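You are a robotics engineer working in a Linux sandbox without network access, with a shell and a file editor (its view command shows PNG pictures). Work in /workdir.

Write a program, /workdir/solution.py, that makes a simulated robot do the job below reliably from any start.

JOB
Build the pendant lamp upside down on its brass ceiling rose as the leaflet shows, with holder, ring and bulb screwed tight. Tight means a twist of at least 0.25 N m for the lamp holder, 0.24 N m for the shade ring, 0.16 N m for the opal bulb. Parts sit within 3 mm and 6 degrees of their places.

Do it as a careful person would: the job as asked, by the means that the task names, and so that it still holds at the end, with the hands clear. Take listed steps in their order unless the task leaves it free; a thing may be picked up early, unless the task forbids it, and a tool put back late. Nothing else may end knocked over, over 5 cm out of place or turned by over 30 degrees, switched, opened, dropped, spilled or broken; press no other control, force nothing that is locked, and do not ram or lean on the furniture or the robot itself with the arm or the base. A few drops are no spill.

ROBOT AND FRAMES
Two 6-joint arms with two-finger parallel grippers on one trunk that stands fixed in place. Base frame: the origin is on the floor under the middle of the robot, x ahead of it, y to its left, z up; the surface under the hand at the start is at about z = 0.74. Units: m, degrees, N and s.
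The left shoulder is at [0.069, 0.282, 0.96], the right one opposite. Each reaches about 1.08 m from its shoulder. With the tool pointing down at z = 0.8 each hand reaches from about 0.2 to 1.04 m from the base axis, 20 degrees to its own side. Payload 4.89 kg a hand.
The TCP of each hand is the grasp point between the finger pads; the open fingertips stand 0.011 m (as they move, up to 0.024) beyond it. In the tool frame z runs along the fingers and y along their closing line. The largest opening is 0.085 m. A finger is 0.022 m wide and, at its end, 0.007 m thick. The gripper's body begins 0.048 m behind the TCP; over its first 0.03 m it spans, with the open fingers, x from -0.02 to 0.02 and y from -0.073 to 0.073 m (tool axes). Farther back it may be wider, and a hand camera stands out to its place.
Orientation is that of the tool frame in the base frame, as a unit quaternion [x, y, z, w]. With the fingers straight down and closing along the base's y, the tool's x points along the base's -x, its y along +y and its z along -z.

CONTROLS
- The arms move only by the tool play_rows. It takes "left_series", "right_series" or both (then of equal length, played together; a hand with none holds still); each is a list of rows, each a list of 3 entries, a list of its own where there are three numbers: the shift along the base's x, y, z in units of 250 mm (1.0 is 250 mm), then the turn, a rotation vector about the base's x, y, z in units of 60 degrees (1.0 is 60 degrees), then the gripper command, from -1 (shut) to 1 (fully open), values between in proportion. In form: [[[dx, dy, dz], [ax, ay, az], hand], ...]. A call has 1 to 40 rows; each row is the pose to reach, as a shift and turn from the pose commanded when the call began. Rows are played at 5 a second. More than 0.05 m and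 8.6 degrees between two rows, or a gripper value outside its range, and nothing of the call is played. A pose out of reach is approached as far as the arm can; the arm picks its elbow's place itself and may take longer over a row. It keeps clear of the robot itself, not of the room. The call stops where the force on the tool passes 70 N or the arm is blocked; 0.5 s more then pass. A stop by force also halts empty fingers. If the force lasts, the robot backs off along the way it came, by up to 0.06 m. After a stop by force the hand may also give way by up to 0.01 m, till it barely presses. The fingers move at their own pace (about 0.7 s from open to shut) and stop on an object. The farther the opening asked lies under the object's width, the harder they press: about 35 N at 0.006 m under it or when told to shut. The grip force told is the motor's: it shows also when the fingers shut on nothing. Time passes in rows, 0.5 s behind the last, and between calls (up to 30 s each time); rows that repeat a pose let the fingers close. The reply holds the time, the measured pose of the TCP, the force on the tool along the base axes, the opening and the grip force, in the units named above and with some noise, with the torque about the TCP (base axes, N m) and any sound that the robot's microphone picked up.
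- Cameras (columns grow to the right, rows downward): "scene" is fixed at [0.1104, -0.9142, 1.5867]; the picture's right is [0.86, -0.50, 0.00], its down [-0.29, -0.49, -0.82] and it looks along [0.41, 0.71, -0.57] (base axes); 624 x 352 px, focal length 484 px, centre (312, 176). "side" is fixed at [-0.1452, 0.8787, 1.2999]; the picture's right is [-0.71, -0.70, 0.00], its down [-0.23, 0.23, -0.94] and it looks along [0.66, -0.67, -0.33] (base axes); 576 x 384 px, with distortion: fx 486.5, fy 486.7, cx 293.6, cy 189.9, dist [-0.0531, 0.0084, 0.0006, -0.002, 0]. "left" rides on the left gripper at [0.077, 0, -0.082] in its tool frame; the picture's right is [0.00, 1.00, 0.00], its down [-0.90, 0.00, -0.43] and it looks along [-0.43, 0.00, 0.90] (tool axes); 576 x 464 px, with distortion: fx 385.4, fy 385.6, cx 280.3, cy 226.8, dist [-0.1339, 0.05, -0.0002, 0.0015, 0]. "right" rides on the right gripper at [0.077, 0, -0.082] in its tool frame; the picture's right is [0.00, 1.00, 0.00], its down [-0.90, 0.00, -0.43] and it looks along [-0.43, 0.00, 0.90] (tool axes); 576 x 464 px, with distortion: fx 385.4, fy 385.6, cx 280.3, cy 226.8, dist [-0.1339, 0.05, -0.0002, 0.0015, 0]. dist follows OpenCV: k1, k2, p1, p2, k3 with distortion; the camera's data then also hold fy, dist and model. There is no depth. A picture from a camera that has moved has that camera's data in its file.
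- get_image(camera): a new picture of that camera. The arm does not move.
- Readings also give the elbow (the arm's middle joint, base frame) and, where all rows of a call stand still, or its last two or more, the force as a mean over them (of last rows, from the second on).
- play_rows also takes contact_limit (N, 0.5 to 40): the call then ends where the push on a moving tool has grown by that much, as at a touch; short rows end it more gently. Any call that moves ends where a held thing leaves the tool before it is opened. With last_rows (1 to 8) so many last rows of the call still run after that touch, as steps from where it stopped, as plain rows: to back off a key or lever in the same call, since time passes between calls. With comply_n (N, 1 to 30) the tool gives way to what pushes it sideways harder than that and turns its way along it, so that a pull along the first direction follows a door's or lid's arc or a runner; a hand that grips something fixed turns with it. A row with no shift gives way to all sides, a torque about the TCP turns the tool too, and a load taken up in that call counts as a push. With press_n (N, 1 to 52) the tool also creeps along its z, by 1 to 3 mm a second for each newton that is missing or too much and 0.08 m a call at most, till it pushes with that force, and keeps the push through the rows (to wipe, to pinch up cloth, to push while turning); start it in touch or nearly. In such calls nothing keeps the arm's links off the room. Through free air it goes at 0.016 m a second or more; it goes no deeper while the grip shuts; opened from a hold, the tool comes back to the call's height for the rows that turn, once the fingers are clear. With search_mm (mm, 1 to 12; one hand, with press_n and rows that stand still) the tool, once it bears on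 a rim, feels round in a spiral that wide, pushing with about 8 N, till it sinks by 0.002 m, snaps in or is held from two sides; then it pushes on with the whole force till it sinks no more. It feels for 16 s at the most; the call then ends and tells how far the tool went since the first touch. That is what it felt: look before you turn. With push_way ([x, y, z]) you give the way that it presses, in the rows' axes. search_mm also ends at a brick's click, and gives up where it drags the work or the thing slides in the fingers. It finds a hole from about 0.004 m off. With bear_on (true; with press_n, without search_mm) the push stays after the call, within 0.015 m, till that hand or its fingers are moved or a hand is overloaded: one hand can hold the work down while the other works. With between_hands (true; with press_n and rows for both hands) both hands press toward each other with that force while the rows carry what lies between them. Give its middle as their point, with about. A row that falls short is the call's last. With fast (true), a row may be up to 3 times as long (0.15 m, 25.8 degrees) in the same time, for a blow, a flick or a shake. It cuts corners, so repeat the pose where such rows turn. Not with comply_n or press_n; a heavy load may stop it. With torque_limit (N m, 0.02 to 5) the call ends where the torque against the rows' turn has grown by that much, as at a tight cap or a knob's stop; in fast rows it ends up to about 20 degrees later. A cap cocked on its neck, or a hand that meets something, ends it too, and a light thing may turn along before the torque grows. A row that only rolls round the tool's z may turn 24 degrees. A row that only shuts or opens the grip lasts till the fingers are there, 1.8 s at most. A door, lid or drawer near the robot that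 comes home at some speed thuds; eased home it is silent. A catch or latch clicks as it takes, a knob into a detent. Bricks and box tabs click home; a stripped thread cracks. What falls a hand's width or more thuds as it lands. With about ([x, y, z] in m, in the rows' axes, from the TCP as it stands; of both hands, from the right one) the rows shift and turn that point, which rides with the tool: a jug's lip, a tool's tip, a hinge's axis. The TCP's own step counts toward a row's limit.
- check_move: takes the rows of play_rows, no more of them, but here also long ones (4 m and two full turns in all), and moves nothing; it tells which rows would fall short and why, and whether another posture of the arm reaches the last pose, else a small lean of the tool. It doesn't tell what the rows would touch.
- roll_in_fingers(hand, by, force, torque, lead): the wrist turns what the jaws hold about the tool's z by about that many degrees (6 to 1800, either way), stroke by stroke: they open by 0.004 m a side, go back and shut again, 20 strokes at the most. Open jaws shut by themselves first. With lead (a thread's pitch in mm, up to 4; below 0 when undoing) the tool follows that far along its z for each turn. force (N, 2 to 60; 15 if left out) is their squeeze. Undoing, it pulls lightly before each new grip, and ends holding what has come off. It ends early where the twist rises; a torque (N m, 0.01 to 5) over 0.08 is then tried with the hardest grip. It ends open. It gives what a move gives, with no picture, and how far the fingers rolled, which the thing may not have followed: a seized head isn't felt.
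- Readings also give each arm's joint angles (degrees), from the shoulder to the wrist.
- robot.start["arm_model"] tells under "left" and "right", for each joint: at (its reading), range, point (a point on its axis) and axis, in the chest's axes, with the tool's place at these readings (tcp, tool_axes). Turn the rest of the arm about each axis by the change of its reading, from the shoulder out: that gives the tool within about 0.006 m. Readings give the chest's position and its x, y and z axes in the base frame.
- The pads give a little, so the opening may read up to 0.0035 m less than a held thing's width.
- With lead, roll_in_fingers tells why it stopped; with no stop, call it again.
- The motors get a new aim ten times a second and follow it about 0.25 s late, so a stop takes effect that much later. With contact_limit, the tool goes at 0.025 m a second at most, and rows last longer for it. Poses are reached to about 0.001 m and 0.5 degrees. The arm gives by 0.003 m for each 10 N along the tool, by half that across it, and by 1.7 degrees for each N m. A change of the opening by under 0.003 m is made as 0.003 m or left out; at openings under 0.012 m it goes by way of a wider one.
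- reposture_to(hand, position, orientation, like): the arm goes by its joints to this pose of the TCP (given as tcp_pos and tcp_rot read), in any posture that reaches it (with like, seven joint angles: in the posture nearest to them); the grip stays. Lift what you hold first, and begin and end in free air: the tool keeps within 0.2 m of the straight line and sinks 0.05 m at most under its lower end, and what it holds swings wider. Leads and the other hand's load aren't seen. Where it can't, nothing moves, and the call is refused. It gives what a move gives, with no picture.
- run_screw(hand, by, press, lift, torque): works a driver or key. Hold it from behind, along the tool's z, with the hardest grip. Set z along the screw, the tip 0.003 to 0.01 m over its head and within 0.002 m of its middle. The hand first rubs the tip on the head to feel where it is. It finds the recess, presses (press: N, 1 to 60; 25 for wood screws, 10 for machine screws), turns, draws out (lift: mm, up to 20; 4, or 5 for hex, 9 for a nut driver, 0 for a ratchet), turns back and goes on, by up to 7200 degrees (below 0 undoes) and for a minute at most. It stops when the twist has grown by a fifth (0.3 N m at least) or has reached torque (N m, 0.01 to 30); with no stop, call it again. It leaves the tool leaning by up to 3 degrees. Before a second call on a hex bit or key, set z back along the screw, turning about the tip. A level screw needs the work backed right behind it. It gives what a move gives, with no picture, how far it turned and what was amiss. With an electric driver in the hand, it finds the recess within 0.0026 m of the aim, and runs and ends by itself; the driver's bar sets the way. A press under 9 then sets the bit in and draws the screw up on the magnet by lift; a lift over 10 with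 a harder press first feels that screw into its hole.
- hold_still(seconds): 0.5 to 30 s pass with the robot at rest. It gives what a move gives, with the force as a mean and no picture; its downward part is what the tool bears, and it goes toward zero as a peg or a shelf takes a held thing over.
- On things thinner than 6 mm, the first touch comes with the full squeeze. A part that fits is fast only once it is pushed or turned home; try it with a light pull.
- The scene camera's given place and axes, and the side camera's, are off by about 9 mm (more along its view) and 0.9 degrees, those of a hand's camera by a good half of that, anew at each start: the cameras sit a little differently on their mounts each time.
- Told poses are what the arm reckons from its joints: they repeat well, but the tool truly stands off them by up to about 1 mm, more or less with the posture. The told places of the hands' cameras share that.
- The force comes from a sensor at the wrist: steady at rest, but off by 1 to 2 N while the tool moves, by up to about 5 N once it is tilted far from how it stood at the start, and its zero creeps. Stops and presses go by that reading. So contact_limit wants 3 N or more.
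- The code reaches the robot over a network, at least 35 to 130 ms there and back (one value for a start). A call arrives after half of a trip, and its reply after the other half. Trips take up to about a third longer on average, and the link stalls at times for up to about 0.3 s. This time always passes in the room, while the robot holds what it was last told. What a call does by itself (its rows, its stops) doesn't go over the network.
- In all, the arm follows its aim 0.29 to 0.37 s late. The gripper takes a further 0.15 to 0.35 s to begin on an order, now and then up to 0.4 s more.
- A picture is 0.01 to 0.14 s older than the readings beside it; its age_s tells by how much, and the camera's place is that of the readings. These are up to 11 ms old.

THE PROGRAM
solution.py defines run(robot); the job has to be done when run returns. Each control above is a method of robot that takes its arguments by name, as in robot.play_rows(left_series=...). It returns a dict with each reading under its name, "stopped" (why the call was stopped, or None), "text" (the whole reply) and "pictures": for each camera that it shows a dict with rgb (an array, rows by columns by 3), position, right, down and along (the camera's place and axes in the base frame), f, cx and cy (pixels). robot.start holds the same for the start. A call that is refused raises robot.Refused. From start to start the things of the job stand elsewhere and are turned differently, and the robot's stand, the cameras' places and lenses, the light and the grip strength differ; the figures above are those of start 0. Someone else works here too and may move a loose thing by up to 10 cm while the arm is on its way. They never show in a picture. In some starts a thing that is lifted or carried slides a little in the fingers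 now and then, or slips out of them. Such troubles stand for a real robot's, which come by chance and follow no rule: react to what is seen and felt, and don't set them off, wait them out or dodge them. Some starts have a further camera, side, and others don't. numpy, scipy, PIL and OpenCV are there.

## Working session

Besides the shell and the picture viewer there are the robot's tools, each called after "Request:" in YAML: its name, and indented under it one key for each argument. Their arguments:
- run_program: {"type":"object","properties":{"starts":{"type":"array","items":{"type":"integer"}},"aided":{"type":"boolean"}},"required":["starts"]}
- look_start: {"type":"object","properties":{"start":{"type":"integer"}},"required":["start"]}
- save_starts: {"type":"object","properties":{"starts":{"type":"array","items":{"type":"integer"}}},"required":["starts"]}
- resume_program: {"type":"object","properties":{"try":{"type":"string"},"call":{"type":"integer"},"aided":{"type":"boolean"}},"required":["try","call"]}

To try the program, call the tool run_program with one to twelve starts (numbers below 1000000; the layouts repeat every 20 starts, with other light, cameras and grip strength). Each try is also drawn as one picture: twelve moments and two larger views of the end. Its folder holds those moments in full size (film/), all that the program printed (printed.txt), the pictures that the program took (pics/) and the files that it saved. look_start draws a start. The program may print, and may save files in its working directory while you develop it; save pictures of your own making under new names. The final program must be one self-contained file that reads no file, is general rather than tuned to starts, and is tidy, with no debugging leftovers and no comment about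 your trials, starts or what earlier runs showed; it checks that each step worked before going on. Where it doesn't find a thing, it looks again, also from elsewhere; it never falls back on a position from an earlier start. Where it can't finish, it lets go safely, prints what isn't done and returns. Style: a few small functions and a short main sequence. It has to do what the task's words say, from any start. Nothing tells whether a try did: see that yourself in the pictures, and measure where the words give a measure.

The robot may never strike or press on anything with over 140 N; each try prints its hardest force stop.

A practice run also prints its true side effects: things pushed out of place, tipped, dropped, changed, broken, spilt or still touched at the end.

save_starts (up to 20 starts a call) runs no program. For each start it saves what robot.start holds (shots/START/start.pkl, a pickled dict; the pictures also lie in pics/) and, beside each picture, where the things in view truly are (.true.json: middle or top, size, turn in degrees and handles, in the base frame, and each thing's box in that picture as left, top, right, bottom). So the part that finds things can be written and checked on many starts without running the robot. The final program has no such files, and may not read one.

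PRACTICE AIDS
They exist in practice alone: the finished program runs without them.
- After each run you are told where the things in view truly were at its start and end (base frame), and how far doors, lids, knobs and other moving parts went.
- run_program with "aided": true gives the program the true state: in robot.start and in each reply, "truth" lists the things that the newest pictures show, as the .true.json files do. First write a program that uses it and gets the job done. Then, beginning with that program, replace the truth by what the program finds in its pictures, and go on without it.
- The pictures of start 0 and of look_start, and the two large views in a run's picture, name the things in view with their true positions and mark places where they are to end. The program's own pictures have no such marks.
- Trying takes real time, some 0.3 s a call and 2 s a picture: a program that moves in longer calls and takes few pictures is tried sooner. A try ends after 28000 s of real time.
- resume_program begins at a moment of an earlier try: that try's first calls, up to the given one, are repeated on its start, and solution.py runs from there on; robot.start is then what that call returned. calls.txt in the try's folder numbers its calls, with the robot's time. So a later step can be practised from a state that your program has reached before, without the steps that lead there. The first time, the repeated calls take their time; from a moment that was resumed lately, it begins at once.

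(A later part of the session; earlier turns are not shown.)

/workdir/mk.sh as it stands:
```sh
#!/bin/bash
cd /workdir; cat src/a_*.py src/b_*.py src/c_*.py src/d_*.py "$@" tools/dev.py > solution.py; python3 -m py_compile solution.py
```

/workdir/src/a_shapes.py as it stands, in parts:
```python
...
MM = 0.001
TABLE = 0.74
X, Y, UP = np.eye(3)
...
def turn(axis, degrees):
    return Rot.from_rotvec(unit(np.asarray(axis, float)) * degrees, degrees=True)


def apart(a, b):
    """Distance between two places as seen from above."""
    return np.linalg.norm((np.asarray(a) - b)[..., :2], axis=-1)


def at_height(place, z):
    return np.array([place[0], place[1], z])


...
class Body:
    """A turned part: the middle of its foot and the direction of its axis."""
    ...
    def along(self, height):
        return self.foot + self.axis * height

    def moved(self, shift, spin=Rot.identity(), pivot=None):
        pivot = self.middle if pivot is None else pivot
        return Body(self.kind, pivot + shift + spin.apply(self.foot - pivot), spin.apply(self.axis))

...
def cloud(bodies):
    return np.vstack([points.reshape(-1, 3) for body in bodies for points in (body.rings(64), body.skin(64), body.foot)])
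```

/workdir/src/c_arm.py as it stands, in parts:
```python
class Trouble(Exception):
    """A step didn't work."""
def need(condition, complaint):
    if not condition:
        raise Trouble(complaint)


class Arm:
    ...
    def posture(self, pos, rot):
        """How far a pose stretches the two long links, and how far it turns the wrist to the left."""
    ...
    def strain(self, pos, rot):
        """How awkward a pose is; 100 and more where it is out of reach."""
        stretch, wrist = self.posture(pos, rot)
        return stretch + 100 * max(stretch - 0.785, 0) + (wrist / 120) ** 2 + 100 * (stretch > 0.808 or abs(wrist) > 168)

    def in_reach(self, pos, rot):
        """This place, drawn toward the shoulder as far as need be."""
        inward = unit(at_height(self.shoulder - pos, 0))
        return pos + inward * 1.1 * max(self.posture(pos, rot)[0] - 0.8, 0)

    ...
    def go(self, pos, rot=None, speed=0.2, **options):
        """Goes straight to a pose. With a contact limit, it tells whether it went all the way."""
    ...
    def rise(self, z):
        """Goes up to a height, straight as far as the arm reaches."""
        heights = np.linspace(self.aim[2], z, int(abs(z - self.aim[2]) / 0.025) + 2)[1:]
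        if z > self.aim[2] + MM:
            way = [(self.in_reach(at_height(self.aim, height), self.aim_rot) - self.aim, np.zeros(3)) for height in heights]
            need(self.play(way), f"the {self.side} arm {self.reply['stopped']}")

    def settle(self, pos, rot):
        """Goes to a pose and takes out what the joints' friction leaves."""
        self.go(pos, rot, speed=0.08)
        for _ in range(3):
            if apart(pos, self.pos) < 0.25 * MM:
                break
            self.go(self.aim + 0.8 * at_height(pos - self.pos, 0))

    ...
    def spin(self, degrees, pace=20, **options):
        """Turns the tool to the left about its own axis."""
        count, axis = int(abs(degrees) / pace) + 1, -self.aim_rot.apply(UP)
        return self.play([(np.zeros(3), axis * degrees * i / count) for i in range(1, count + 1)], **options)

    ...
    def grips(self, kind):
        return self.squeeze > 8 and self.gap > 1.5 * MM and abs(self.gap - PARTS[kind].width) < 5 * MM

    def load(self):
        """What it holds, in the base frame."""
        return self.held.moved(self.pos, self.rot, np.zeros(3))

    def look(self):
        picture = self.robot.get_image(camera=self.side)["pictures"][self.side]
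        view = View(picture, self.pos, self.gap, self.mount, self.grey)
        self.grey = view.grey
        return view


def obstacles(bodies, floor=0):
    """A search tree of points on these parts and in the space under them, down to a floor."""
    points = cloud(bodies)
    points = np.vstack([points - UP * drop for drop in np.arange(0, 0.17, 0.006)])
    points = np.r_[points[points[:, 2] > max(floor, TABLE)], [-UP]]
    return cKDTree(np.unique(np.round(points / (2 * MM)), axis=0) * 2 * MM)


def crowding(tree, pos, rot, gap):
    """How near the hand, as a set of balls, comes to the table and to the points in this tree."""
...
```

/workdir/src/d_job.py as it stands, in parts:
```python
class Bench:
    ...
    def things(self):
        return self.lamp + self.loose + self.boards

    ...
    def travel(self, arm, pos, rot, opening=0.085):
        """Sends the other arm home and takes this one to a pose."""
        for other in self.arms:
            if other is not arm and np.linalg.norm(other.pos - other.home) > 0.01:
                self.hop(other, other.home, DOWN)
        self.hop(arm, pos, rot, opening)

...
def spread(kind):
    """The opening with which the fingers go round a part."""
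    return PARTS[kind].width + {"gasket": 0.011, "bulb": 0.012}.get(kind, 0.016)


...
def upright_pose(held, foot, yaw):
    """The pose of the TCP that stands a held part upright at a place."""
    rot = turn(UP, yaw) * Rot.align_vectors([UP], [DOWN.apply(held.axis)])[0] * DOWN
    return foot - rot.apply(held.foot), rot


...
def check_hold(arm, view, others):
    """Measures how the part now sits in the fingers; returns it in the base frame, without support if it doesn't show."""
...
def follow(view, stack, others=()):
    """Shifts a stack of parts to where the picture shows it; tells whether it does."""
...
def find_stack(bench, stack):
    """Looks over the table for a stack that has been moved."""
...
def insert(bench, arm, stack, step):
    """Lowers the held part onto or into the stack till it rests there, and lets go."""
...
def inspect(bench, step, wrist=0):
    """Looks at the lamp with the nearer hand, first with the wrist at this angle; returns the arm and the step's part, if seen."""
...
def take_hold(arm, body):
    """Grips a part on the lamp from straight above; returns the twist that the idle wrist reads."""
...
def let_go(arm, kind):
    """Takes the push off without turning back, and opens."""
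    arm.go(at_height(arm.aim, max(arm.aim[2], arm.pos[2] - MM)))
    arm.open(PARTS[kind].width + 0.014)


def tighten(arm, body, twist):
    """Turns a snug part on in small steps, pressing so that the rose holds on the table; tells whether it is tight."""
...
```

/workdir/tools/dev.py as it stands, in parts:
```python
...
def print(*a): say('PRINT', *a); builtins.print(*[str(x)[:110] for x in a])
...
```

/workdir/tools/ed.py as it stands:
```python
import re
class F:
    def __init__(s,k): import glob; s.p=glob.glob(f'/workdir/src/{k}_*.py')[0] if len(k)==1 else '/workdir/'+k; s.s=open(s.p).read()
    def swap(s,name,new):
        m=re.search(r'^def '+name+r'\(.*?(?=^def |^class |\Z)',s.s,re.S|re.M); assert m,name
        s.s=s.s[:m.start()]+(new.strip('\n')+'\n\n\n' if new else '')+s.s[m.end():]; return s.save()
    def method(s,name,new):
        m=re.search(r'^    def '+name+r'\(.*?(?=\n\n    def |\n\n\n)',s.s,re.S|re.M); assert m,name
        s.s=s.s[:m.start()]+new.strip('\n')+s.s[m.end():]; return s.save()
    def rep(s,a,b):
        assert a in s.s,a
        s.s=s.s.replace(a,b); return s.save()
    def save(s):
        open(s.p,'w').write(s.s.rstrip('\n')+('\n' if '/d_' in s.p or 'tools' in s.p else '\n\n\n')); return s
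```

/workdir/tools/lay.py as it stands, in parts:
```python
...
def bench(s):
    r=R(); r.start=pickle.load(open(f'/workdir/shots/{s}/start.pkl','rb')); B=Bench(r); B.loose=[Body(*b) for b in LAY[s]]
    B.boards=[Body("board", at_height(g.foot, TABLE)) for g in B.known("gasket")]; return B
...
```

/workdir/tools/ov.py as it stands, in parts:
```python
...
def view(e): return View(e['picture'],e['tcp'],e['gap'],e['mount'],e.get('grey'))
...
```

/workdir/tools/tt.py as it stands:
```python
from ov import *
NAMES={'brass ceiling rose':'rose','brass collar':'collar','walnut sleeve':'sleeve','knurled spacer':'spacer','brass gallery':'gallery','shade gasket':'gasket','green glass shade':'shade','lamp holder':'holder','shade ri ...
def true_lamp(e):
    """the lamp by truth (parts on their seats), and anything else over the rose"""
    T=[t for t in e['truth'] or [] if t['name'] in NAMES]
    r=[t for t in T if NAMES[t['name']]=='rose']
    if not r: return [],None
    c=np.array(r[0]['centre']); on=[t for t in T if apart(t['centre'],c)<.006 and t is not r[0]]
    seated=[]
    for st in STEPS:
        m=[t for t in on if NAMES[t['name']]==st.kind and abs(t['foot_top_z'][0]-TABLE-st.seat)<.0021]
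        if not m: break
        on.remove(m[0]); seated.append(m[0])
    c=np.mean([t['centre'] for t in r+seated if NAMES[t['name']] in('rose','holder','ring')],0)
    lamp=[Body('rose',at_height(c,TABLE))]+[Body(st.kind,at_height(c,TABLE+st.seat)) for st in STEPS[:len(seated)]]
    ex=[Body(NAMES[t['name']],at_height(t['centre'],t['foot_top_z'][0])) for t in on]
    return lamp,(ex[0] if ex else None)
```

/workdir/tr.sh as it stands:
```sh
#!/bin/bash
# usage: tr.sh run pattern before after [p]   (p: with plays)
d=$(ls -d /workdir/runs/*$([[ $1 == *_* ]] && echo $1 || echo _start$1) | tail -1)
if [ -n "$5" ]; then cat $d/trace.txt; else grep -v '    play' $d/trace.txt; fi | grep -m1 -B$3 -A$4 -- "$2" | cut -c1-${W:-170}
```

View /workdir/tmp/a.png

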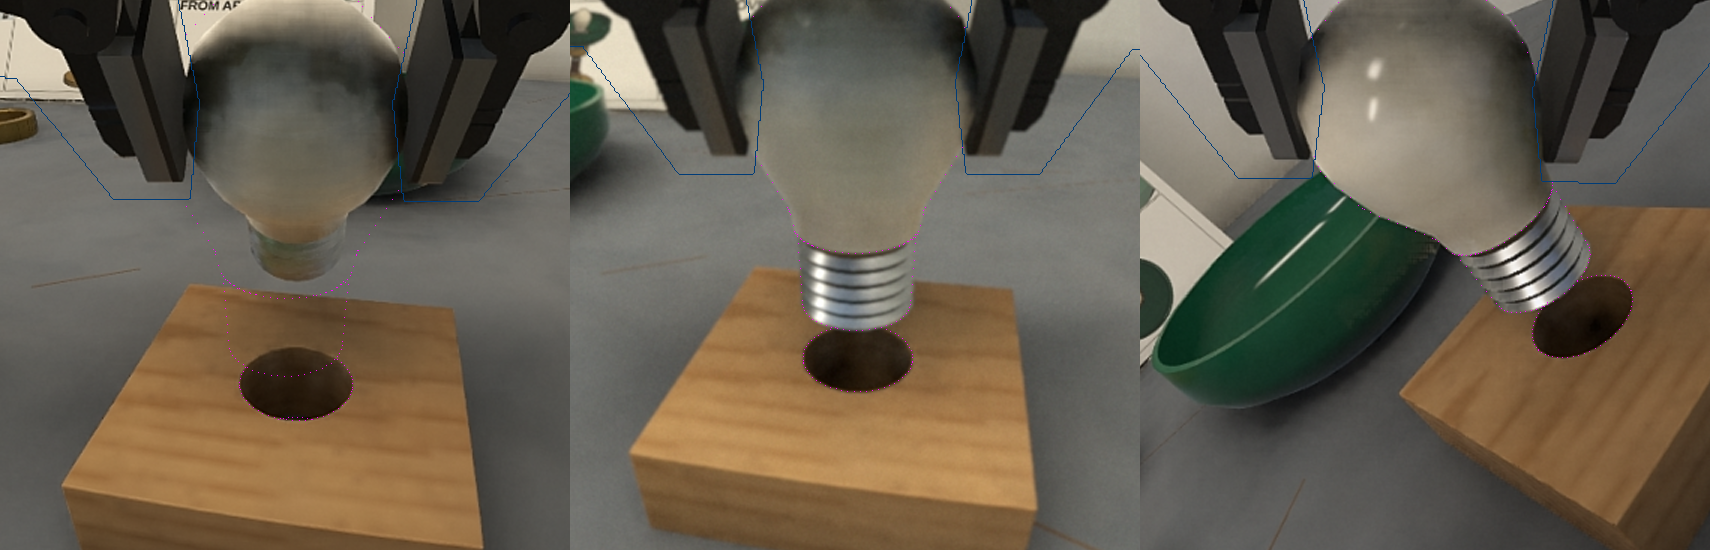

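```bash
cd /workdir; grep -h -B1 'out of reach' runs/017*/trace.txt | cut -c1-300 | head -6; python3 - <<'EOF'
import sys; sys.path.insert(0,'tools')
from ed import F
c,d=map(F,'cd')
d.method('hop','''
    def hop(self, arm, pos, rot, opening=0.085):
        """Goes up, over the top of everything and down again. Empty fingers take the opening on the way."""
        hang = 0 if arm.held is None else max(-r.apply(cloud([arm.held]))[:, 2].min() for r in (rot, arm.rot))
        ceiling = self.top + max(hang, 0.025) + 0.02 if apart(arm.aim, pos) > 0.01 else max(pos[2], arm.aim[2])
        over, wrist = arm.in_reach(at_height(pos, max(ceiling, pos[2])), rot), arm.posture(pos, rot)[1]
        arm.rise(ceiling)
        arm.opening = arm.opening if arm.held else opening
        if abs(wrist - arm.wrist) > 100:  # the short way round might run the wrist into its stop
            arm.spin(-arm.wrist, pace=8 if arm.held else 20)
            arm.go(over, rot * turn(UP, wrist))
        arm.go(over, rot)
        if np.linalg.norm(arm.aim - pos) > 2 * MM:
            arm.go(pos, rot)
''')
d.rep('normal(size=(50, 3)) * np.linspace(0, 1, 50)[:, None] * [7 * MM, 15, 5]','normal(size=(80, 3)) * np.linspace(0, 1, 80)[:, None] * [7 * MM, 35, 6]')
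d.rep('old.moved(-UP * abs(sag), turn(y, swing) * turn(z, twist), view.tcp + z * 0.015)','old.moved(-UP * abs(sag), turn(y, swing) * turn(z, twist), view.tcp + z * (0.008 if old.kind == "bulb" else 0.016))')
d.rep('felt[-1] > 1.45 * twist and max(felt[:-1]) > 1.25 * twist','felt[-1] > twist and max(felt[:-1]) > 0.86 * twist')
d.swap('screw','''
def screw(bench, step):
    """Screws a part that rests on its thread down to its seat, and tight with as much to spare as the grip allows."""
    snug, tight, spare = False, False, 1.5
    for _ in range(14):
        arm, body = inspect(bench, step, 60 if snug else 160)
        need(body, f"the {step.kind} isn't on its thread")
        body = Body(step.kind, at_height(bench.lamp[0].foot, max(body.foot[2], TABLE + step.seat)))
        if snug and body.foot[2] < TABLE + step.seat + 2 * MM:
            tight, spare = tighten(arm, body, spare * step.twist), max(spare - 0.05, 1.25)
        else:
            take_hold(arm, body)
            if snug:  # it binds above its seat
                arm.spin(100, pace=12, press_n=2)
            snug = not arm.spin(-160 - arm.wrist, pace=12, press_n=5, torque_limit=0.1)
        let_go(arm, step.kind)
        if tight:
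            return
    raise Trouble(f"the {step.kind} doesn't get tight")
''')
c.rep('''            self.go(self.aim + 0.8 * at_height(pos - self.pos, 0))
''','''            self.go(self.aim + 0.8 * at_height(pos - self.pos, 0))
        need(apart(pos, self.pos) < 2.5 * MM, f"the {self.side} arm falls short")
''')
EOF
cd tools; cat > t5.py <<'EOF'
from tt import *
import time
e=load('019_start25')[18]; v=view(e); b=Body(*e['bodies'][0][:3])
class A: pass
a=A(); a.held=b.moved(-v.tcp,v.tool.inv(),v.tcp); t=time.time(); n=check_hold(a,v,[]); print(n.support,(n.foot-b.foot)*1000,n.tilt,time.time()-t,[t for t in e['truth'] if 'opal' in t['name']])
EOF
python3 t5.py; cd ..; W=130 ./tr.sh 25 'insert right bulb' 9 5 p;  ./mk.sh
```

```text
305     play 194  r [ 479.9 -480.8 1080.6] tilt 0.3 F [-0.5 -0.5  0.6] T 0.01 gap 60.0 0.0 w -0.1  
309     play 195  r [ 679.1 -115.7  957.3] tilt 0.5 F [-0.3 -0.5  0.2] T 0.01 gap 60.0 0.2 w -175.3  right hand out of reach, approached as far as the arm can: row 18 (row 18: joint 6 at its end (1 is at the shoulder); short by 0.014 m and 5.0 degrees)
310     play 196  r [ 680.3 -115.2  957.8] tilt 0.5 F [-0.4 -1.2  0.2] T 0.02 gap 60.0 0.0 w -175.3  right hand out of reach, approached as far as the arm can: row 1 (row 1: joint 6 at its end (1 is at the shoulder); short by 0.023 m and 7.0 degrees)
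--
310   measure <holder [706.5 -60.6  93.1] s0.84> 0.51
312     play 198  r [ 687.  -102.8  957.3] tilt 0.9 F [-0.2 -1.1  0.1] T 0.01 gap 60.0 0.2 w -175.5  right hand out of reach, approached as far as the arm can: row 2 (row 2: joint 6 at its end (1 is at the shoulder); short by 0.017 m and 1.0 degrees)
0.0 [0. 0. 0.] 0.29842887985333644 1.23618483543396 [{'name': 'opal bulb', 'centre': [0.583, -0.206, 0.814], 'size': [0.047, 0.047, 0.074], 'yaw': 175.0, 'tilt': 30, 'foot_top_z': [0.769, 0.86]}]
93     play 57  r [ 625.4 -308.2  822.4] tilt 39.9 F [-0.7 -0.3  0. ] T -0.09 gap 60.0 0.1 w -40.4  
94     play 58  r [ 625.4 -308.2  822.4] tilt 40.0 F [-0.6 -0.4  0.2] T -0.08 gap 60.0 0.1 w -40.4  
94     play 59  r [ 625.9 -307.   822.6] tilt 39.9 F [-0.7 -0.3 -0.3] T -0.09 gap 60.0 0.0 w -40.5  
99     play 60 conta=4 r [ 626.3 -307.3  770.3] tilt 40.0 F [-0.4 -0.7  0.2] T -0.07 gap 60.0 0.0 w -40.5  
105     play 61  r [ 626.3 -307.3  770.4] tilt 39.9 F [-0.3 -0.5  0.1] T -0.06 gap 46.4 5.7 w -40.5  
106     play 62  r [ 626.3 -307.3  770.4] tilt 39.9 F [-0.3 -0.4  0.2] T -0.06 gap 46.4 6.0 w -40.5  
108     play 63  r [ 626.3 -307.3  770.4] tilt 40.0 F [-0.4 -0.5  0.2] T -0.05 gap 46.4 20.2 w -40.5  
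110     play 64  r [ 626.3 -307.3  770.4] tilt 40.0 F [-0.3 -0.5  0.3] T -0.05 gap 46.4 20.9 w -40.5  
111     play 65  r [ 625.7 -307.4  830.6] tilt 39.9 F [-0.8 -0.6 -1. ] T -0.1 gap 46.4 20.4 w -40.5  
111 >> insert right bulb
113     play 66  r [ 626.1 -307.7  917.9] tilt 40.0 F [-0.7 -0.5 -0.9] T -0.09 gap 46.4 20.6 w -40.5  
116     play 67  r [ 560.  -210.2  917.6] tilt 37.2 F [ 0.7 -0.6  3.1] T 0.07 gap 45.6 19.7 w 1.5  
118     play 68  r [ 560.4 -209.9  836.8] tilt 37.7 F [ 0.5 -0.7  3.1] T 0.08 gap 45.6 19.1 w 1.5  
118   look 18
118   hold <bulb [ 565.9 -209.7   39.3] ax [-0.004 -0.004  1.   ] s0.00> <bulb [  30.9   -0.6 -691.2] ax [-0.608 -0.005 -0.794] s0
```

```bash
cd /workdir; python3 - <<'EOF'
import sys; sys.path.insert(0,'tools')
from ed import F
c,d=map(F,'cd')
d.swap('best_yaw','''
def best_yaw(bench, arm, low, high, shunned):
    """The heading of the hand with which the held part is best lowered between two places."""
    tree = obstacles(bench.things())
    return min(range(-150, 151, 10), key=lambda yaw: arm.strain(*upright_pose(arm.held, high, yaw))
               + crowding(tree, *upright_pose(arm.held, low, yaw), spread(arm.held.kind)) * (low[2] < TABLE + 0.02)
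               + sum(abs(yaw - other) < 35 for other in shunned))
''')
d.swap('line_up','''
def line_up(bench, arm, stack, step):
    """Carries the held part to just over the stack's mouth, by what the camera shows of both."""
    low, shunned = step.mouth + 0.015, []
    hover = high = max(low, cloud(stack)[:, 2].max() - TABLE + 0.014)
    for _ in range(6):
        yaw = best_yaw(bench, arm, stack[0].along(step.rest), stack[0].along(step.mouth + 0.03), shunned)
        bench.travel(arm, *upright_pose(arm.held, stack[0].along(hover), yaw))
        view, seen = arm.look(), list(stack)
        need(arm.grips(step.kind), f"the {step.kind} slipped out of the fingers")
        load = check_hold(arm, view, stack)
        if not follow(view, seen, [load]):
            find_stack(bench, stack)
            hover, shunned = high, shunned + [yaw]
            continue
        if view.tool.apply(UP)[2] < -0.88 or apart(seen[0].foot, stack[0].foot) > 3 * MM:  # a slanting look places it less well
            stack[:] = seen
        if not load.support:
            shunned.append(yaw)
        elif load.tilt < 3 and apart(load.foot, stack[0].foot) < 5 * MM and hover == low:
            return arm.settle(*upright_pose(arm.held, stack[0].along(step.mouth + 0.005), yaw))
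        hover = low
    raise Trouble(f"the {step.kind} can't be lined up")
''')
EOF
./mk.sh
```

```text
(no output)
```

Request:
run_program:
  starts: [30,31,32,33,34,35,36,37,38,39]
  aided: true

```text
start 30: the program ran to its end; ended at 1217 s after 752 calls; force stops 0; side effects: none; picture: runs/020_start30/film.png
truly, at the start (base frame, m): brass ceiling rose middle [0.686, 0.088, 0.789], turned 104.0 degrees; brass collar middle [0.506, -0.005, 0.748], turned 53.0 degrees; walnut sleeve middle [0.552, 0.063, 0.757], turned -143.0 degrees; knurled spacer middle [0.611, 0.202, 0.747], turned -107.0 degrees; brass gallery middle [0.656, 0.308, 0.75], turned -65.0 degrees; shade gasket middle [0.761, 0.401, 0.757], turned -91.0 degrees; shade gasket middle [0.758, 0.309, 0.757], turned -91.0 degrees; green glass shade middle [0.746, -0.083, 0.764], turned -86.0 degrees; lamp holder middle [0.522, 0.363, 0.768], turned -7.0 degrees; shade ring middle [0.546, 0.275, 0.747], turned 107.0 degrees; opal bulb middle [0.593, -0.065, 0.76], turned -155.0 degrees; bulb holder middle [0.565, -0.16, 0.752], turned -90.0 degrees; gasket holder middle [0.76, 0.355, 0.747], turned -91.0 degrees
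truly, at the end (base frame, m): brass ceiling rose middle [0.687, 0.08, 0.789], turned 81.0 degrees; brass collar middle [0.687, 0.08, 0.77], turned 39.0 degrees; walnut sleeve middle [0.687, 0.079, 0.795], turned -156.0 degrees; knurled spacer middle [0.687, 0.08, 0.819], turned -140.0 degrees; brass gallery middle [0.687, 0.08, 0.836], turned -109.0 degrees; shade gasket middle [0.687, 0.081, 0.864], turned 34.0 degrees; shade gasket middle [0.687, 0.078, 0.856], turned 174.0 degrees; green glass shade middle [0.687, 0.079, 0.882], turned -81.0 degrees; lamp holder middle [0.687, 0.08, 0.857], turned -84.0 degrees; shade ring middle [0.687, 0.08, 0.873], turned 65.0 degrees; opal bulb middle [0.687, 0.08, 0.904], turned -150.0 degrees
Trouble: the left arm stopped in row 7 (left hand): the held thing left the tool; the commanded pose is now th
Trouble: the fingers met something on their way to the gasket.
Trouble: the fingers met something on their way to the gasket.
Trouble: the fingers met something on their way to the gasket.
The lamp is built.

start 31: the program ran to its end; ended at 984 s after 628 calls; force stops 0; side effects: none; picture: runs/020_start31/film.png
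truly, at the start (base frame, m): brass ceiling rose middle [0.709, -0.004, 0.789], turned 0.0 degrees; brass collar middle [0.911, 0.048, 0.748], turned 126.0 degrees; walnut sleeve middle [0.974, 0.143, 0.757], turned 148.0 degrees; knurled spacer middle [0.728, 0.257, 0.747], turned 78.0 degrees; brass gallery middle [0.593, 0.062, 0.75], turned -72.0 degrees; shade gasket middle [0.853, 0.231, 0.757], turned -90.0 degrees; shade gasket middle [0.854, 0.139, 0.757], turned -90.0 degrees; green glass shade middle [0.858, -0.379, 0.764], turned 10.0 degrees; lamp holder middle [0.629, 0.244, 0.768], turned 101.0 degrees; shade ring middle [0.87, -0.047, 0.747], turned -94.0 degrees; opal bulb middle [0.735, -0.114, 0.761], turned 175.0 degrees; bulb holder middle [0.665, -0.31, 0.752], turned -90.0 degrees; gasket holder middle [0.854, 0.185, 0.747], turned -90.0 degrees
truly, at the end (base frame, m): brass ceiling rose middle [0.701, -0.007, 0.789], turned -75.0 degrees; brass collar middle [0.701, -0.007, 0.77], turned 46.0 degrees; walnut sleeve middle [0.701, -0.006, 0.795], turned 61.0 degrees; knurled spacer middle [0.701, -0.006, 0.819], turned -31.0 degrees; brass gallery middle [0.701, -0.007, 0.836], turned -154.0 degrees; shade gasket middle [0.702, -0.007, 0.864], turned -176.0 degrees; shade gasket middle [0.702, -0.006, 0.856], turned -176.0 degrees; green glass shade middle [0.7, -0.007, 0.882], turned -30.0 degrees; lamp holder middle [0.701, -0.007, 0.857], turned -14.0 degrees; shade ring middle [0.701, -0.007, 0.873], turned 170.0 degrees; opal bulb middle [0.701, -0.007, 0.904], turned 169.0 degrees; bulb holder middle [0.665, -0.31, 0.752], turned -90.0 degrees
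The lamp is built.

start 32: the program ran to its end; ended at 1047 s after 678 calls; force stops 0; side effects: none; picture: runs/020_start32/film.png
truly, at the start (base frame, m): brass ceiling rose middle [0.812, -0.08, 0.789], turned -115.0 degrees; brass collar middle [0.551, 0.163, 0.748], turned -62.0 degrees; walnut sleeve middle [0.634, 0.024, 0.757], turned -57.0 degrees; knurled spacer middle [0.579, 0.224, 0.747], turned 92.0 degrees; brass gallery middle [0.642, -0.1, 0.75], turned 143.0 degrees; shade gasket middle [0.83, 0.207, 0.757], turned -112.0 degrees; shade gasket middle [0.796, 0.122, 0.757], turned -112.0 degrees; green glass shade middle [0.845, -0.362, 0.764], turned 62.0 degrees; lamp holder middle [0.547, -0.084, 0.768], turned 87.0 degrees; shade ring middle [0.662, 0.108, 0.747], turned 128.0 degrees; opal bulb middle [0.566, -0.215, 0.76], turned -93.0 degrees; bulb holder middle [0.615, -0.31, 0.752], turned -90.0 degrees
truly, at the end (base frame, m): brass ceiling rose middle [0.757, -0.099, 0.789], turned -124.0 degrees; brass collar middle [0.756, -0.099, 0.77], turned -83.0 degrees; walnut sleeve middle [0.757, -0.1, 0.795], turned -84.0 degrees; knurled spacer middle [0.756, -0.1, 0.819], turned 55.0 degrees; brass gallery middle [0.757, -0.1, 0.836], turned 131.0 degrees; shade gasket middle [0.843, 0.214, 0.757], turned -63.0 degrees; shade gasket middle [0.758, -0.099, 0.856], turned -104.0 degrees; green glass shade middle [0.757, -0.099, 0.882], turned 76.0 degrees; lamp holder middle [0.757, -0.099, 0.857], turned 70.0 degrees; shade ring middle [0.662, 0.108, 0.747], turned 128.0 degrees; opal bulb middle [0.615, -0.31, 0.78], turned 165.0 degrees; bulb holder middle [0.614, -0.31, 0.752], turned -90.0 degrees
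Trouble: the right arm stopped in row 6 (right hand): the held thing left the tool; the commanded pose is now 
Trouble: the left arm stopped in row 6 (left hand): the held thing left the tool; the commanded pose is now th
Trouble: the gasket is nowhere to be seen.
Trouble: the gasket is nowhere to be seen.
Trouble: the gasket is nowhere to be seen.
Trouble: the gasket is nowhere to be seen.
Not fitted: gasket, ring, bulb.

start 33: the program ran to its end; ended at 1051 s after 633 calls; force stops 0; side effects: none; picture: runs/020_start33/film.png
truly, at the start (base frame, m): brass ceiling rose middle [0.748, -0.024, 0.789], turned 123.0 degrees; brass collar middle [0.757, 0.093, 0.748], turned 95.0 degrees; walnut sleeve middle [0.611, 0.251, 0.757], turned -146.0 degrees; knurled spacer middle [0.641, 0.114, 0.747], turned 176.0 degrees; brass gallery middle [0.715, 0.35, 0.75], turned -87.0 degrees; shade gasket middle [0.914, 0.222, 0.757], turned -82.0 degrees; shade gasket middle [0.926, 0.131, 0.757], turned -82.0 degrees; green glass shade middle [0.85, -0.302, 0.764], turned -10.0 degrees; lamp holder middle [0.723, 0.255, 0.768], turned -80.0 degrees; shade ring middle [0.618, -0.09, 0.747], turned 1.0 degrees; opal bulb middle [0.628, -0.188, 0.761], turned -136.0 degrees; bulb holder middle [0.665, -0.31, 0.752], turned -90.0 degrees
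truly, at the end (base frame, m): brass ceiling rose middle [0.739, -0.019, 0.789], turned 33.0 degrees; brass collar middle [0.739, -0.018, 0.77], turned 2.0 degrees; walnut sleeve middle [0.74, -0.019, 0.795], turned 103.0 degrees; knurled spacer middle [0.74, -0.018, 0.819], turned 82.0 degrees; brass gallery middle [0.739, -0.018, 0.836], turned -168.0 degrees; shade gasket middle [0.74, -0.018, 0.864], turned 160.0 degrees; shade gasket middle [0.74, -0.019, 0.856], turned 99.0 degrees; green glass shade middle [0.738, -0.018, 0.882], turned -81.0 degrees; lamp holder middle [0.739, -0.019, 0.857], turned 137.0 degrees; shade ring middle [0.739, -0.019, 0.873], turned -141.0 degrees; opal bulb middle [0.739, -0.019, 0.904], turned 168.0 degrees; bulb holder middle [0.665, -0.31, 0.752], turned -90.0 degrees
The lamp is built.

start 34: the program ran to its end; ended at 1102 s after 724 calls; force stops 0; side effects: none; picture: runs/020_start34/film.png
truly, at the start (base frame, m): brass ceiling rose middle [0.8, -0.007, 0.789], turned 2.0 degrees; brass collar middle [0.598, 0.125, 0.748], turned 112.0 degrees; walnut sleeve middle [0.605, -0.174, 0.757], turned -152.0 degrees; knurled spacer middle [0.65, 0.23, 0.747], turned -61.0 degrees; brass gallery middle [0.581, 0.23, 0.75], turned 108.0 degrees; shade gasket middle [0.835, 0.205, 0.757], turned -110.0 degrees; shade gasket middle [0.805, 0.118, 0.757], turned -110.0 degrees; green glass shade middle [0.826, -0.268, 0.764], turned 92.0 degrees; lamp holder middle [0.691, 0.082, 0.768], turned -117.0 degrees; shade ring middle [0.684, -0.152, 0.747], turned 108.0 degrees; opal bulb middle [0.684, -0.034, 0.761], turned 72.0 degrees; bulb holder middle [0.615, -0.31, 0.752], turned -90.0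 degrees; gasket holder middle [0.82, 0.162, 0.747], turned -110.0 degrees
truly, at the end (base frame, m): brass ceiling rose middle [0.79, 0.006, 0.789], turned -97.0 degrees; brass collar middle [0.791, 0.006, 0.77], turned 7.0 degrees; walnut sleeve middle [0.79, 0.006, 0.795], turned 125.0 degrees; knurled spacer middle [0.79, 0.006, 0.819], turned 172.0 degrees; brass gallery middle [0.791, 0.006, 0.836], turned -13.0 degrees; shade gasket middle [0.791, 0.006, 0.864], turned 152.0 degrees; shade gasket middle [0.79, 0.007, 0.856], turned 168.0 degrees; green glass shade middle [0.789, 0.007, 0.882], turned 31.0 degrees; lamp holder middle [0.79, 0.006, 0.857], turned 125.0 degrees; shade ring middle [0.79, 0.006, 0.873], turned 33.0 degrees; opal bulb middle [0.79, 0.006, 0.904], turned 121.0 degrees; bulb holder middle [0.615, -0.31, 0.752], turned -90.0 degrees
The lamp is built.

start 35: the program ran to its end; ended at 1089 s after 687 calls; force stops 0; side effects: none; picture: runs/020_start35/film.png
truly, at the start (base frame, m): brass ceiling rose middle [0.736, -0.03, 0.789], turned 107.0 degrees; brass collar middle [0.853, 0.086, 0.748], turned 46.0 degrees; walnut sleeve middle [0.603, 0.333, 0.757], turned 94.0 degrees; knurled spacer middle [0.588, 0.064, 0.747], turned -135.0 degrees; brass gallery middle [0.632, 0.264, 0.75], turned 165.0 degrees; shade gasket middle [0.839, 0.263, 0.757], turned -115.0 degrees; shade gasket middle [0.8, 0.179, 0.757], turned -115.0 degrees; green glass shade middle [0.793, -0.249, 0.764], turned -7.0 degrees; lamp holder middle [0.549, 0.169, 0.768], turned 5.0 degrees; shade ring middle [0.865, -0.082, 0.747], turned 17.0 degrees; opal bulb middle [0.624, -0.165, 0.761], turned -46.0 degrees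; bulb holder middle [0.615, -0.26, 0.752], turned -90.0 degrees
truly, at the end (base frame, m): brass ceiling rose middle [0.723, -0.035, 0.789], turned 41.0 degrees; brass collar middle [0.723, -0.035, 0.77], turned -39.0 degrees; walnut sleeve middle [0.723, -0.035, 0.795], turned -7.0 degrees; knurled spacer middle [0.723, -0.035, 0.819], turned 161.0 degrees; brass gallery middle [0.723, -0.035, 0.836], turned 78.0 degrees; shade gasket middle [0.723, -0.035, 0.864], turned 154.0 degrees; shade gasket middle [0.723, -0.034, 0.856], turned 126.0 degrees; green glass shade middle [0.721, -0.035, 0.882], turned -56.0 degrees; lamp holder middle [0.723, -0.035, 0.857], turned -84.0 degrees; shade ring middle [0.723, -0.035, 0.873], turned -91.0 degrees; opal bulb middle [0.723, -0.035, 0.904], turned 123.0 degrees; bulb holder middle [0.614, -0.26, 0.752], turned -90.0 degrees
The lamp is built.

start 36: the program ran to its end; ended at 1288 s after 819 calls; force stops 0; side effects: none; picture: runs/020_start36/film.png
truly, at the start (base frame, m): brass ceiling rose middle [0.688, 0.103, 0.789], turned 97.0 degrees; brass collar middle [0.65, 0.202, 0.748], turned 174.0 degrees; walnut sleeve middle [0.595, 0.353, 0.757], turned -63.0 degrees; knurled spacer middle [0.703, 0.208, 0.747], turned 162.0 degrees; brass gallery middle [0.513, 0.364, 0.75], turned 37.0 degrees; shade gasket middle [0.809, 0.373, 0.757], turned -93.0 degrees; shade gasket middle [0.804, 0.281, 0.757], turned -93.0 degrees; green glass shade middle [0.737, -0.151, 0.764], turned -139.0 degrees; lamp holder middle [0.53, 0.214, 0.768], turned 148.0 degrees; shade ring middle [0.539, 0.05, 0.747], turned -7.0 degrees; opal bulb middle [0.571, -0.081, 0.761], turned -128.0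 degrees; bulb holder middle [0.565, -0.16, 0.752], turned -90.0 degrees; gasket holder middle [0.806, 0.327, 0.747], turned -93.0 degrees
truly, at the end (base frame, m): brass ceiling rose middle [0.693, 0.122, 0.789], turned 8.0 degrees; brass collar middle [0.693, 0.122, 0.77], turned 79.0 degrees; walnut sleeve middle [0.693, 0.122, 0.795], turned -178.0 degrees; knurled spacer middle [0.693, 0.122, 0.819], turned 47.0 degrees; brass gallery middle [0.693, 0.122, 0.836], turned -89.0 degrees; shade gasket middle [0.694, 0.122, 0.864], turned 151.0 degrees; shade gasket middle [0.693, 0.122, 0.856], turned 114.0 degrees; green glass shade middle [0.694, 0.123, 0.882], turned 151.0 degrees; lamp holder middle [0.693, 0.122, 0.857], turned 38.0 degrees; shade ring middle [0.693, 0.122, 0.873], turned -93.0 degrees; opal bulb middle [0.693, 0.122, 0.904], turned -177.0 degrees
Trouble: the collar isn't on its seat.
Trouble: the gasket isn't where it seems to be.
Trouble: the gasket isn't where it seems to be.
The lamp is built.

start 37: the program ran to its end; ended at 1024 s after 600 calls; force stops 0; side effects: none; picture: runs/020_start37/film.png
truly, at the start (base frame, m): brass ceiling rose middle [0.694, -0.058, 0.789], turned -68.0 degrees; brass collar middle [0.68, 0.135, 0.748], turned 150.0 degrees; walnut sleeve middle [0.615, 0.089, 0.757], turned 3.0 degrees; knurled spacer middle [0.549, -0.015, 0.747], turned -49.0 degrees; brass gallery middle [0.805, 0.259, 0.75], turned 132.0 degrees; shade gasket middle [0.846, 0.139, 0.757], turned -97.0 degrees; shade gasket middle [0.834, 0.048, 0.757], turned -97.0 degrees; green glass shade middle [0.803, -0.417, 0.764], turned 93.0 degrees; lamp holder middle [0.609, 0.217, 0.768],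 turned 34.0 degrees; shade ring middle [0.618, -0.219, 0.747], turned -144.0 degrees; opal bulb middle [0.766, -0.249, 0.761], turned -155.0 degrees; bulb holder middle [0.615, -0.36, 0.752], turned -90.0 degrees
truly, at the end (base frame, m): brass ceiling rose middle [0.681, -0.058, 0.789], turned -148.0 degrees; brass collar middle [0.681, -0.058, 0.77], turned 54.0 degrees; walnut sleeve middle [0.681, -0.058, 0.795], turned -88.0 degrees; knurled spacer middle [0.681, -0.058, 0.819], turned -139.0 degrees; brass gallery middle [0.681, -0.058, 0.836], turned 22.0 degrees; shade gasket middle [0.682, -0.058, 0.864], turned 169.0 degrees; shade gasket middle [0.682, -0.059, 0.856], turned -177.0 degrees; green glass shade middle [0.68, -0.058, 0.882], turned 60.0 degrees; lamp holder middle [0.681, -0.058, 0.857], turned -95.0 degrees; shade ring middle [0.681, -0.058, 0.873], turned 157.0 degrees; opal bulb middle [0.681, -0.058, 0.904], turned 155.0 degrees; bulb holder middle [0.613, -0.36, 0.752], turned -90.0 degrees
The lamp is built.

start 38: the program ran to its end; ended at 1265 s after 795 calls; force stops 0; side effects: none; picture: runs/020_start38/film.png
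truly, at the start (base frame, m): brass ceiling rose middle [0.844, -0.083, 0.789], turned -42.0 degrees; brass collar middle [0.677, -0.173, 0.748], turned -130.0 degrees; walnut sleeve middle [0.83, 0.133, 0.757], turned 56.0 degrees; knurled spacer middle [0.758, 0.201, 0.747], turned -138.0 degrees; brass gallery middle [0.705, -0.076, 0.75], turned 64.0 degrees; shade gasket middle [0.934, 0.158, 0.757], turned -93.0 degrees; shade gasket middle [0.929, 0.067, 0.757], turned -93.0 degrees; green glass shade middle [0.875, -0.337, 0.764], turned 11.0 degrees; lamp holder middle [0.793, 0.059, 0.768], turned 28.0 degrees; shade ring middle [0.611, -0.088, 0.747], turned 135.0 degrees; opal bulb middle [0.687, -0.518, 0.761], turned -176.0 degrees; bulb holder middle [0.665, -0.36, 0.752], turned -90.0 degrees
truly, at the end (base frame, m): brass ceiling rose middle [0.803, -0.04, 0.789], turned -84.0 degrees; brass collar middle [0.803, -0.04, 0.77], turned -168.0 degrees; walnut sleeve middle [0.803, -0.04, 0.795], turned -22.0 degrees; knurled spacer middle [0.803, -0.04, 0.819], turned 149.0 degrees; brass gallery middle [0.803, -0.039, 0.836], turned 26.0 degrees; shade gasket middle [0.803, -0.039, 0.856], turned -152.0 degrees; shade gasket middle [0.905, 0.069, 0.752], turned -144.0 degrees; green glass shade middle [0.803, -0.041, 0.882], turned 27.0 degrees; lamp holder middle [0.803, -0.04, 0.857], turned -43.0 degrees; shade ring middle [0.611, -0.088, 0.747], turned 135.0 degrees; opal bulb middle [0.665, -0.36, 0.78], turned 165.0 degrees; bulb holder middle [0.665, -0.36, 0.752], turned -90.0 degrees
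Trouble: the fingers didn't get hold of the gasket.
Trouble: the gasket is nowhere to be seen.
Trouble: the gasket is nowhere to be seen.
Trouble: the gasket is nowhere to be seen.
Trouble: the gasket is nowhere to be seen.
Trouble: the gasket is nowhere to be seen.
Not fitted: gasket, ring, bulb.

start 39: the program ran to its end; ended at 1130 s after 658 calls; force stops 0; side effects: none; picture: runs/020_start39/film.png
truly, at the start (base frame, m): brass ceiling rose middle [0.734, -0.111, 0.789], turned -157.0 degrees; brass collar middle [0.555, 0.126, 0.748], turned 108.0 degrees; walnut sleeve middle [0.559, 0.056, 0.757], turned 97.0 degrees; knurled spacer middle [0.723, 0.28, 0.747], turned -63.0 degrees; brass gallery middle [0.644, 0.113, 0.75], turned -70.0 degrees; shade gasket middle [0.801, 0.157, 0.757], turned -104.0 degrees; shade gasket middle [0.779, 0.068, 0.757], turned -104.0 degrees; green glass shade middle [0.814, -0.308, 0.764], turned -6.0 degrees; lamp holder middle [0.521, 0.337, 0.768], turned 179.0 degrees; shade ring middle [0.544, -0.202, 0.747], turned 94.0 degrees; opal bulb middle [0.628, -0.406, 0.761], turned 117.0 degrees; bulb holder middle [0.565, -0.31, 0.752], turned -90.0 degrees
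truly, at the end (base frame, m): brass ceiling rose middle [0.728, -0.116, 0.789], turned 132.0 degrees; brass collar middle [0.728, -0.116, 0.77], turned 37.0 degrees; walnut sleeve middle [0.728, -0.117, 0.795], turned 5.0 degrees; knurled spacer middle [0.728, -0.116, 0.819], turned -170.0 degrees; brass gallery middle [0.728, -0.116, 0.836], turned -158.0 degrees; shade gasket middle [0.728, -0.116, 0.864], turned -151.0 degrees; shade gasket middle [0.729, -0.116, 0.856], turned 161.0 degrees; green glass shade middle [0.726, -0.117, 0.882], turned -55.0 degrees; lamp holder middle [0.728, -0.116, 0.857], turned 61.0 degrees; shade ring middle [0.728, -0.116, 0.873], turned 49.0 degrees; opal bulb middle [0.728, -0.116, 0.904], turned 18.0 degrees; bulb holder middle [0.565, -0.31, 0.752], turned -90.0 degrees
Trouble: the right arm stopped in row 4 (right hand): the held thing left the tool; the commanded pose is now 
The lamp is built.
```

```bash
cd /workdir; for r in 30 32 36 38; do echo == $r; grep -v '    play' runs/020_start$r/trace.txt | grep -B1 -E 'recognise <gasket|PRINT' | grep -v '^--' | tr '\n' ' ' | sed 's/  */ /g; s/ [0-9]* look/\nlook/g; s/ [0-9]* recognise//g; s/gasket//g' | cut -c1-190 | head -14; echo; done; W=130 ./tr.sh 38 'get hold of the gasket' 8 0 p
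```

```text
== 30
480 look 46 < [762.4 310.7 0. ] s0.86> None None
look 50 < [762.6 310.5 0. ] s0.85> < [758.6 308.8 15. ] s0.83> 0.82
look 56 < [764.7 400.1 0. ] s0.78> < [760.2 401.8 15. ] s0.90> 0.85 575 >> insert left  579 PRINT Trouble: the left arm stopped in row 7 (left hand): the held thing left the tool; the comman
look 66 < [731.8 274.6 0. ] s0.95> None None
look 70 < [731.6 274.7 0. ] s0.95> None None
look 74 < [732. 274.8 0. ] s0.97> < [731.5 274.4 0. ] s0.73> 0.96 673 PRINT Trouble: the fingers met something on their way to the .
look 78 < [731.5 274.4 0. ] s0.73> < [730.5 277. 0. ] s0.73> 0.97 699 PRINT Trouble: the fingers met something on their way to the .
look 82 < [730.5 277. 0. ] s0.73> None None
look 86 < [733.1 279.8 0. ] s0.94> None None
look 90 < [733. 279.9 0. ] s0.95> < [733.7 278.9 0. ] s0.51> 0.63 763 PRINT Trouble: the fingers met something on their way to the .
look 94 < [733.7 278.9 0. ] s0.51> < [733.2 280.2 0. ] s0.68> 0.87 1209 >> free_hands 1216 PRINT The lamp is built. 

== 32
560 look 59 < [795.5 122.8 15. ] s0.76> < [795.3 122.1 15. ] s0.88> 0.92 608 >> insert right shade 611 PRINT Trouble: the right arm stopped in row 6 (right hand): the held thing left the too
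look 72 < [829.9 207.4 15. ] s0.95> < [830.1 207.5 15. ] s0.91> 0.91 684 >> insert left  686 PRINT Trouble: the left arm stopped in row 6 (left hand): the held thing left the tool; the comma
look 95 774 PRINT Trouble: the  is nowhere to be seen.
look 118 865 PRINT Trouble: the  is nowhere to be seen.
look 141 951 PRINT Trouble: the  is nowhere to be seen.
look 164 1040 PRINT Trouble: the  is nowhere to be seen. 1040 >> free_hands 1047 PRINT Not fitted: , ring, bulb. 

== 36
149 measure <collar [688.8 104. 18.7] s0.51> 1.0 149 PRINT Trouble: the collar isn't on its seat.
look 59 < [805.9 279. 0. ] s0.62> None None
look 63 < [809.1 282.2 0. ] s0.87> < [803. 280.4 15. ] s0.86> 0.84
look 69 < [814.7 370.7 0. ] s0.84> None None
look 73 < [817.9 367.6 0. ] s0.85> None None
look 77 < [818.2 367.5 0. ] s0.85> None None
look 81 < [818.1 367.4 0. ] s0.87> None None
look 85 < [818. 367.7 0. ] s0.88> None None
look 88 677 PRINT Trouble: the  isn't where it seems to be.
look 89 < [818.1 367.5 0. ] s0.84> None None
look 93 < [817.8 368.1 0. ] s0.81> None None
look 97 < [817.9 367.8 0. ] s0.85> None None
look 101 < [818.2 367.7 0. ] s0.86> None None
look 105 < [818.2 367.5 0. ] s0.86> None None

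== 38
544 look 44 < [929.5 67.4 15. ] s0.88> < [929.2 67.2 15. ] s0.79> 0.81 552 PRINT Trouble: the fingers didn't get hold of the .
look 48 < [929.2 67.2 15. ] s0.79> None None
look 52 < [942.7 152.1 0. ] s0.76> < [933. 155.3 15. ] s0.83> 0.8
look 53 < [933. 155.3 15. ] s0.83> < [932.5 155.6 15. ] s0.75> 0.91
look 78 760 PRINT Trouble: the  is nowhere to be seen.
look 89 < [901.6 70.2 15. ] s0.64> None None
look 109 879 PRINT Trouble: the  is nowhere to be seen.
look 120 < [901.5 70.6 15. ] s0.65> None None
look 140 1004 PRINT Trouble: the  is nowhere to be seen.
look 160 1088 PRINT Trouble: the  is nowhere to be seen.
look 171 < [901.8 70.5 15. ] s0.64> None None
look 182 < [901.5 70.4 15. ] s0.65> None None
look 202 1257 PRINT Trouble: the  is nowhere to be seen. 1257 >> free_hands 1265 PRINT Not fitted: , ring, bulb. 

544   recognise <gasket [929.5  67.4  15. ] s0.88> <gasket [929.2  67.2  15. ] s0.79> 0.81
545     play 346  l [930.8  91.7 794.9] tilt 11.9 F [ 0.3 -0.1 -0.9] T 0.0 gap 19.2 0.0 w -2.8  
546     play 347  l [931.3  91.  795. ] tilt 11.9 F [ 0.9 -0.3 -0.8] T -0.02 gap 19.2 0.0 w -2.8  
547     play 348  l [930.1  91.5 794.9] tilt 11.9 F [ 0.2  0.  -0.9] T -0.04 gap 19.2 0.0 w -2.8  
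548     play 349  l [930.3  90.6 795.1] tilt 11.9 F [-0.1 -0.1 -1.1] T -0.02 gap 19.2 0.1 w -2.7  
549     play 350 conta=4 l [930.3  90.5 779.4] tilt 11.9 F [-0.1 -0.2 -0.7] T -0.01 gap 19.2 0.0 w -2.7  
551     play 351  l [930.2  90.5 779.4] tilt 11.9 F [ 0.4 -0.2 -0.7] T -0.01 gap 0.0 17.2 w -2.7 stop 1 (left): the held thing lef
552     play 352  l [930.3  90.6 779.5] tilt 11.9 F [ 0.3  0.2 -1. ] T -0.02 gap 0.0 16.9 w -2.7  
552 PRINT Trouble: the fingers didn't get hold of the gasket.
```

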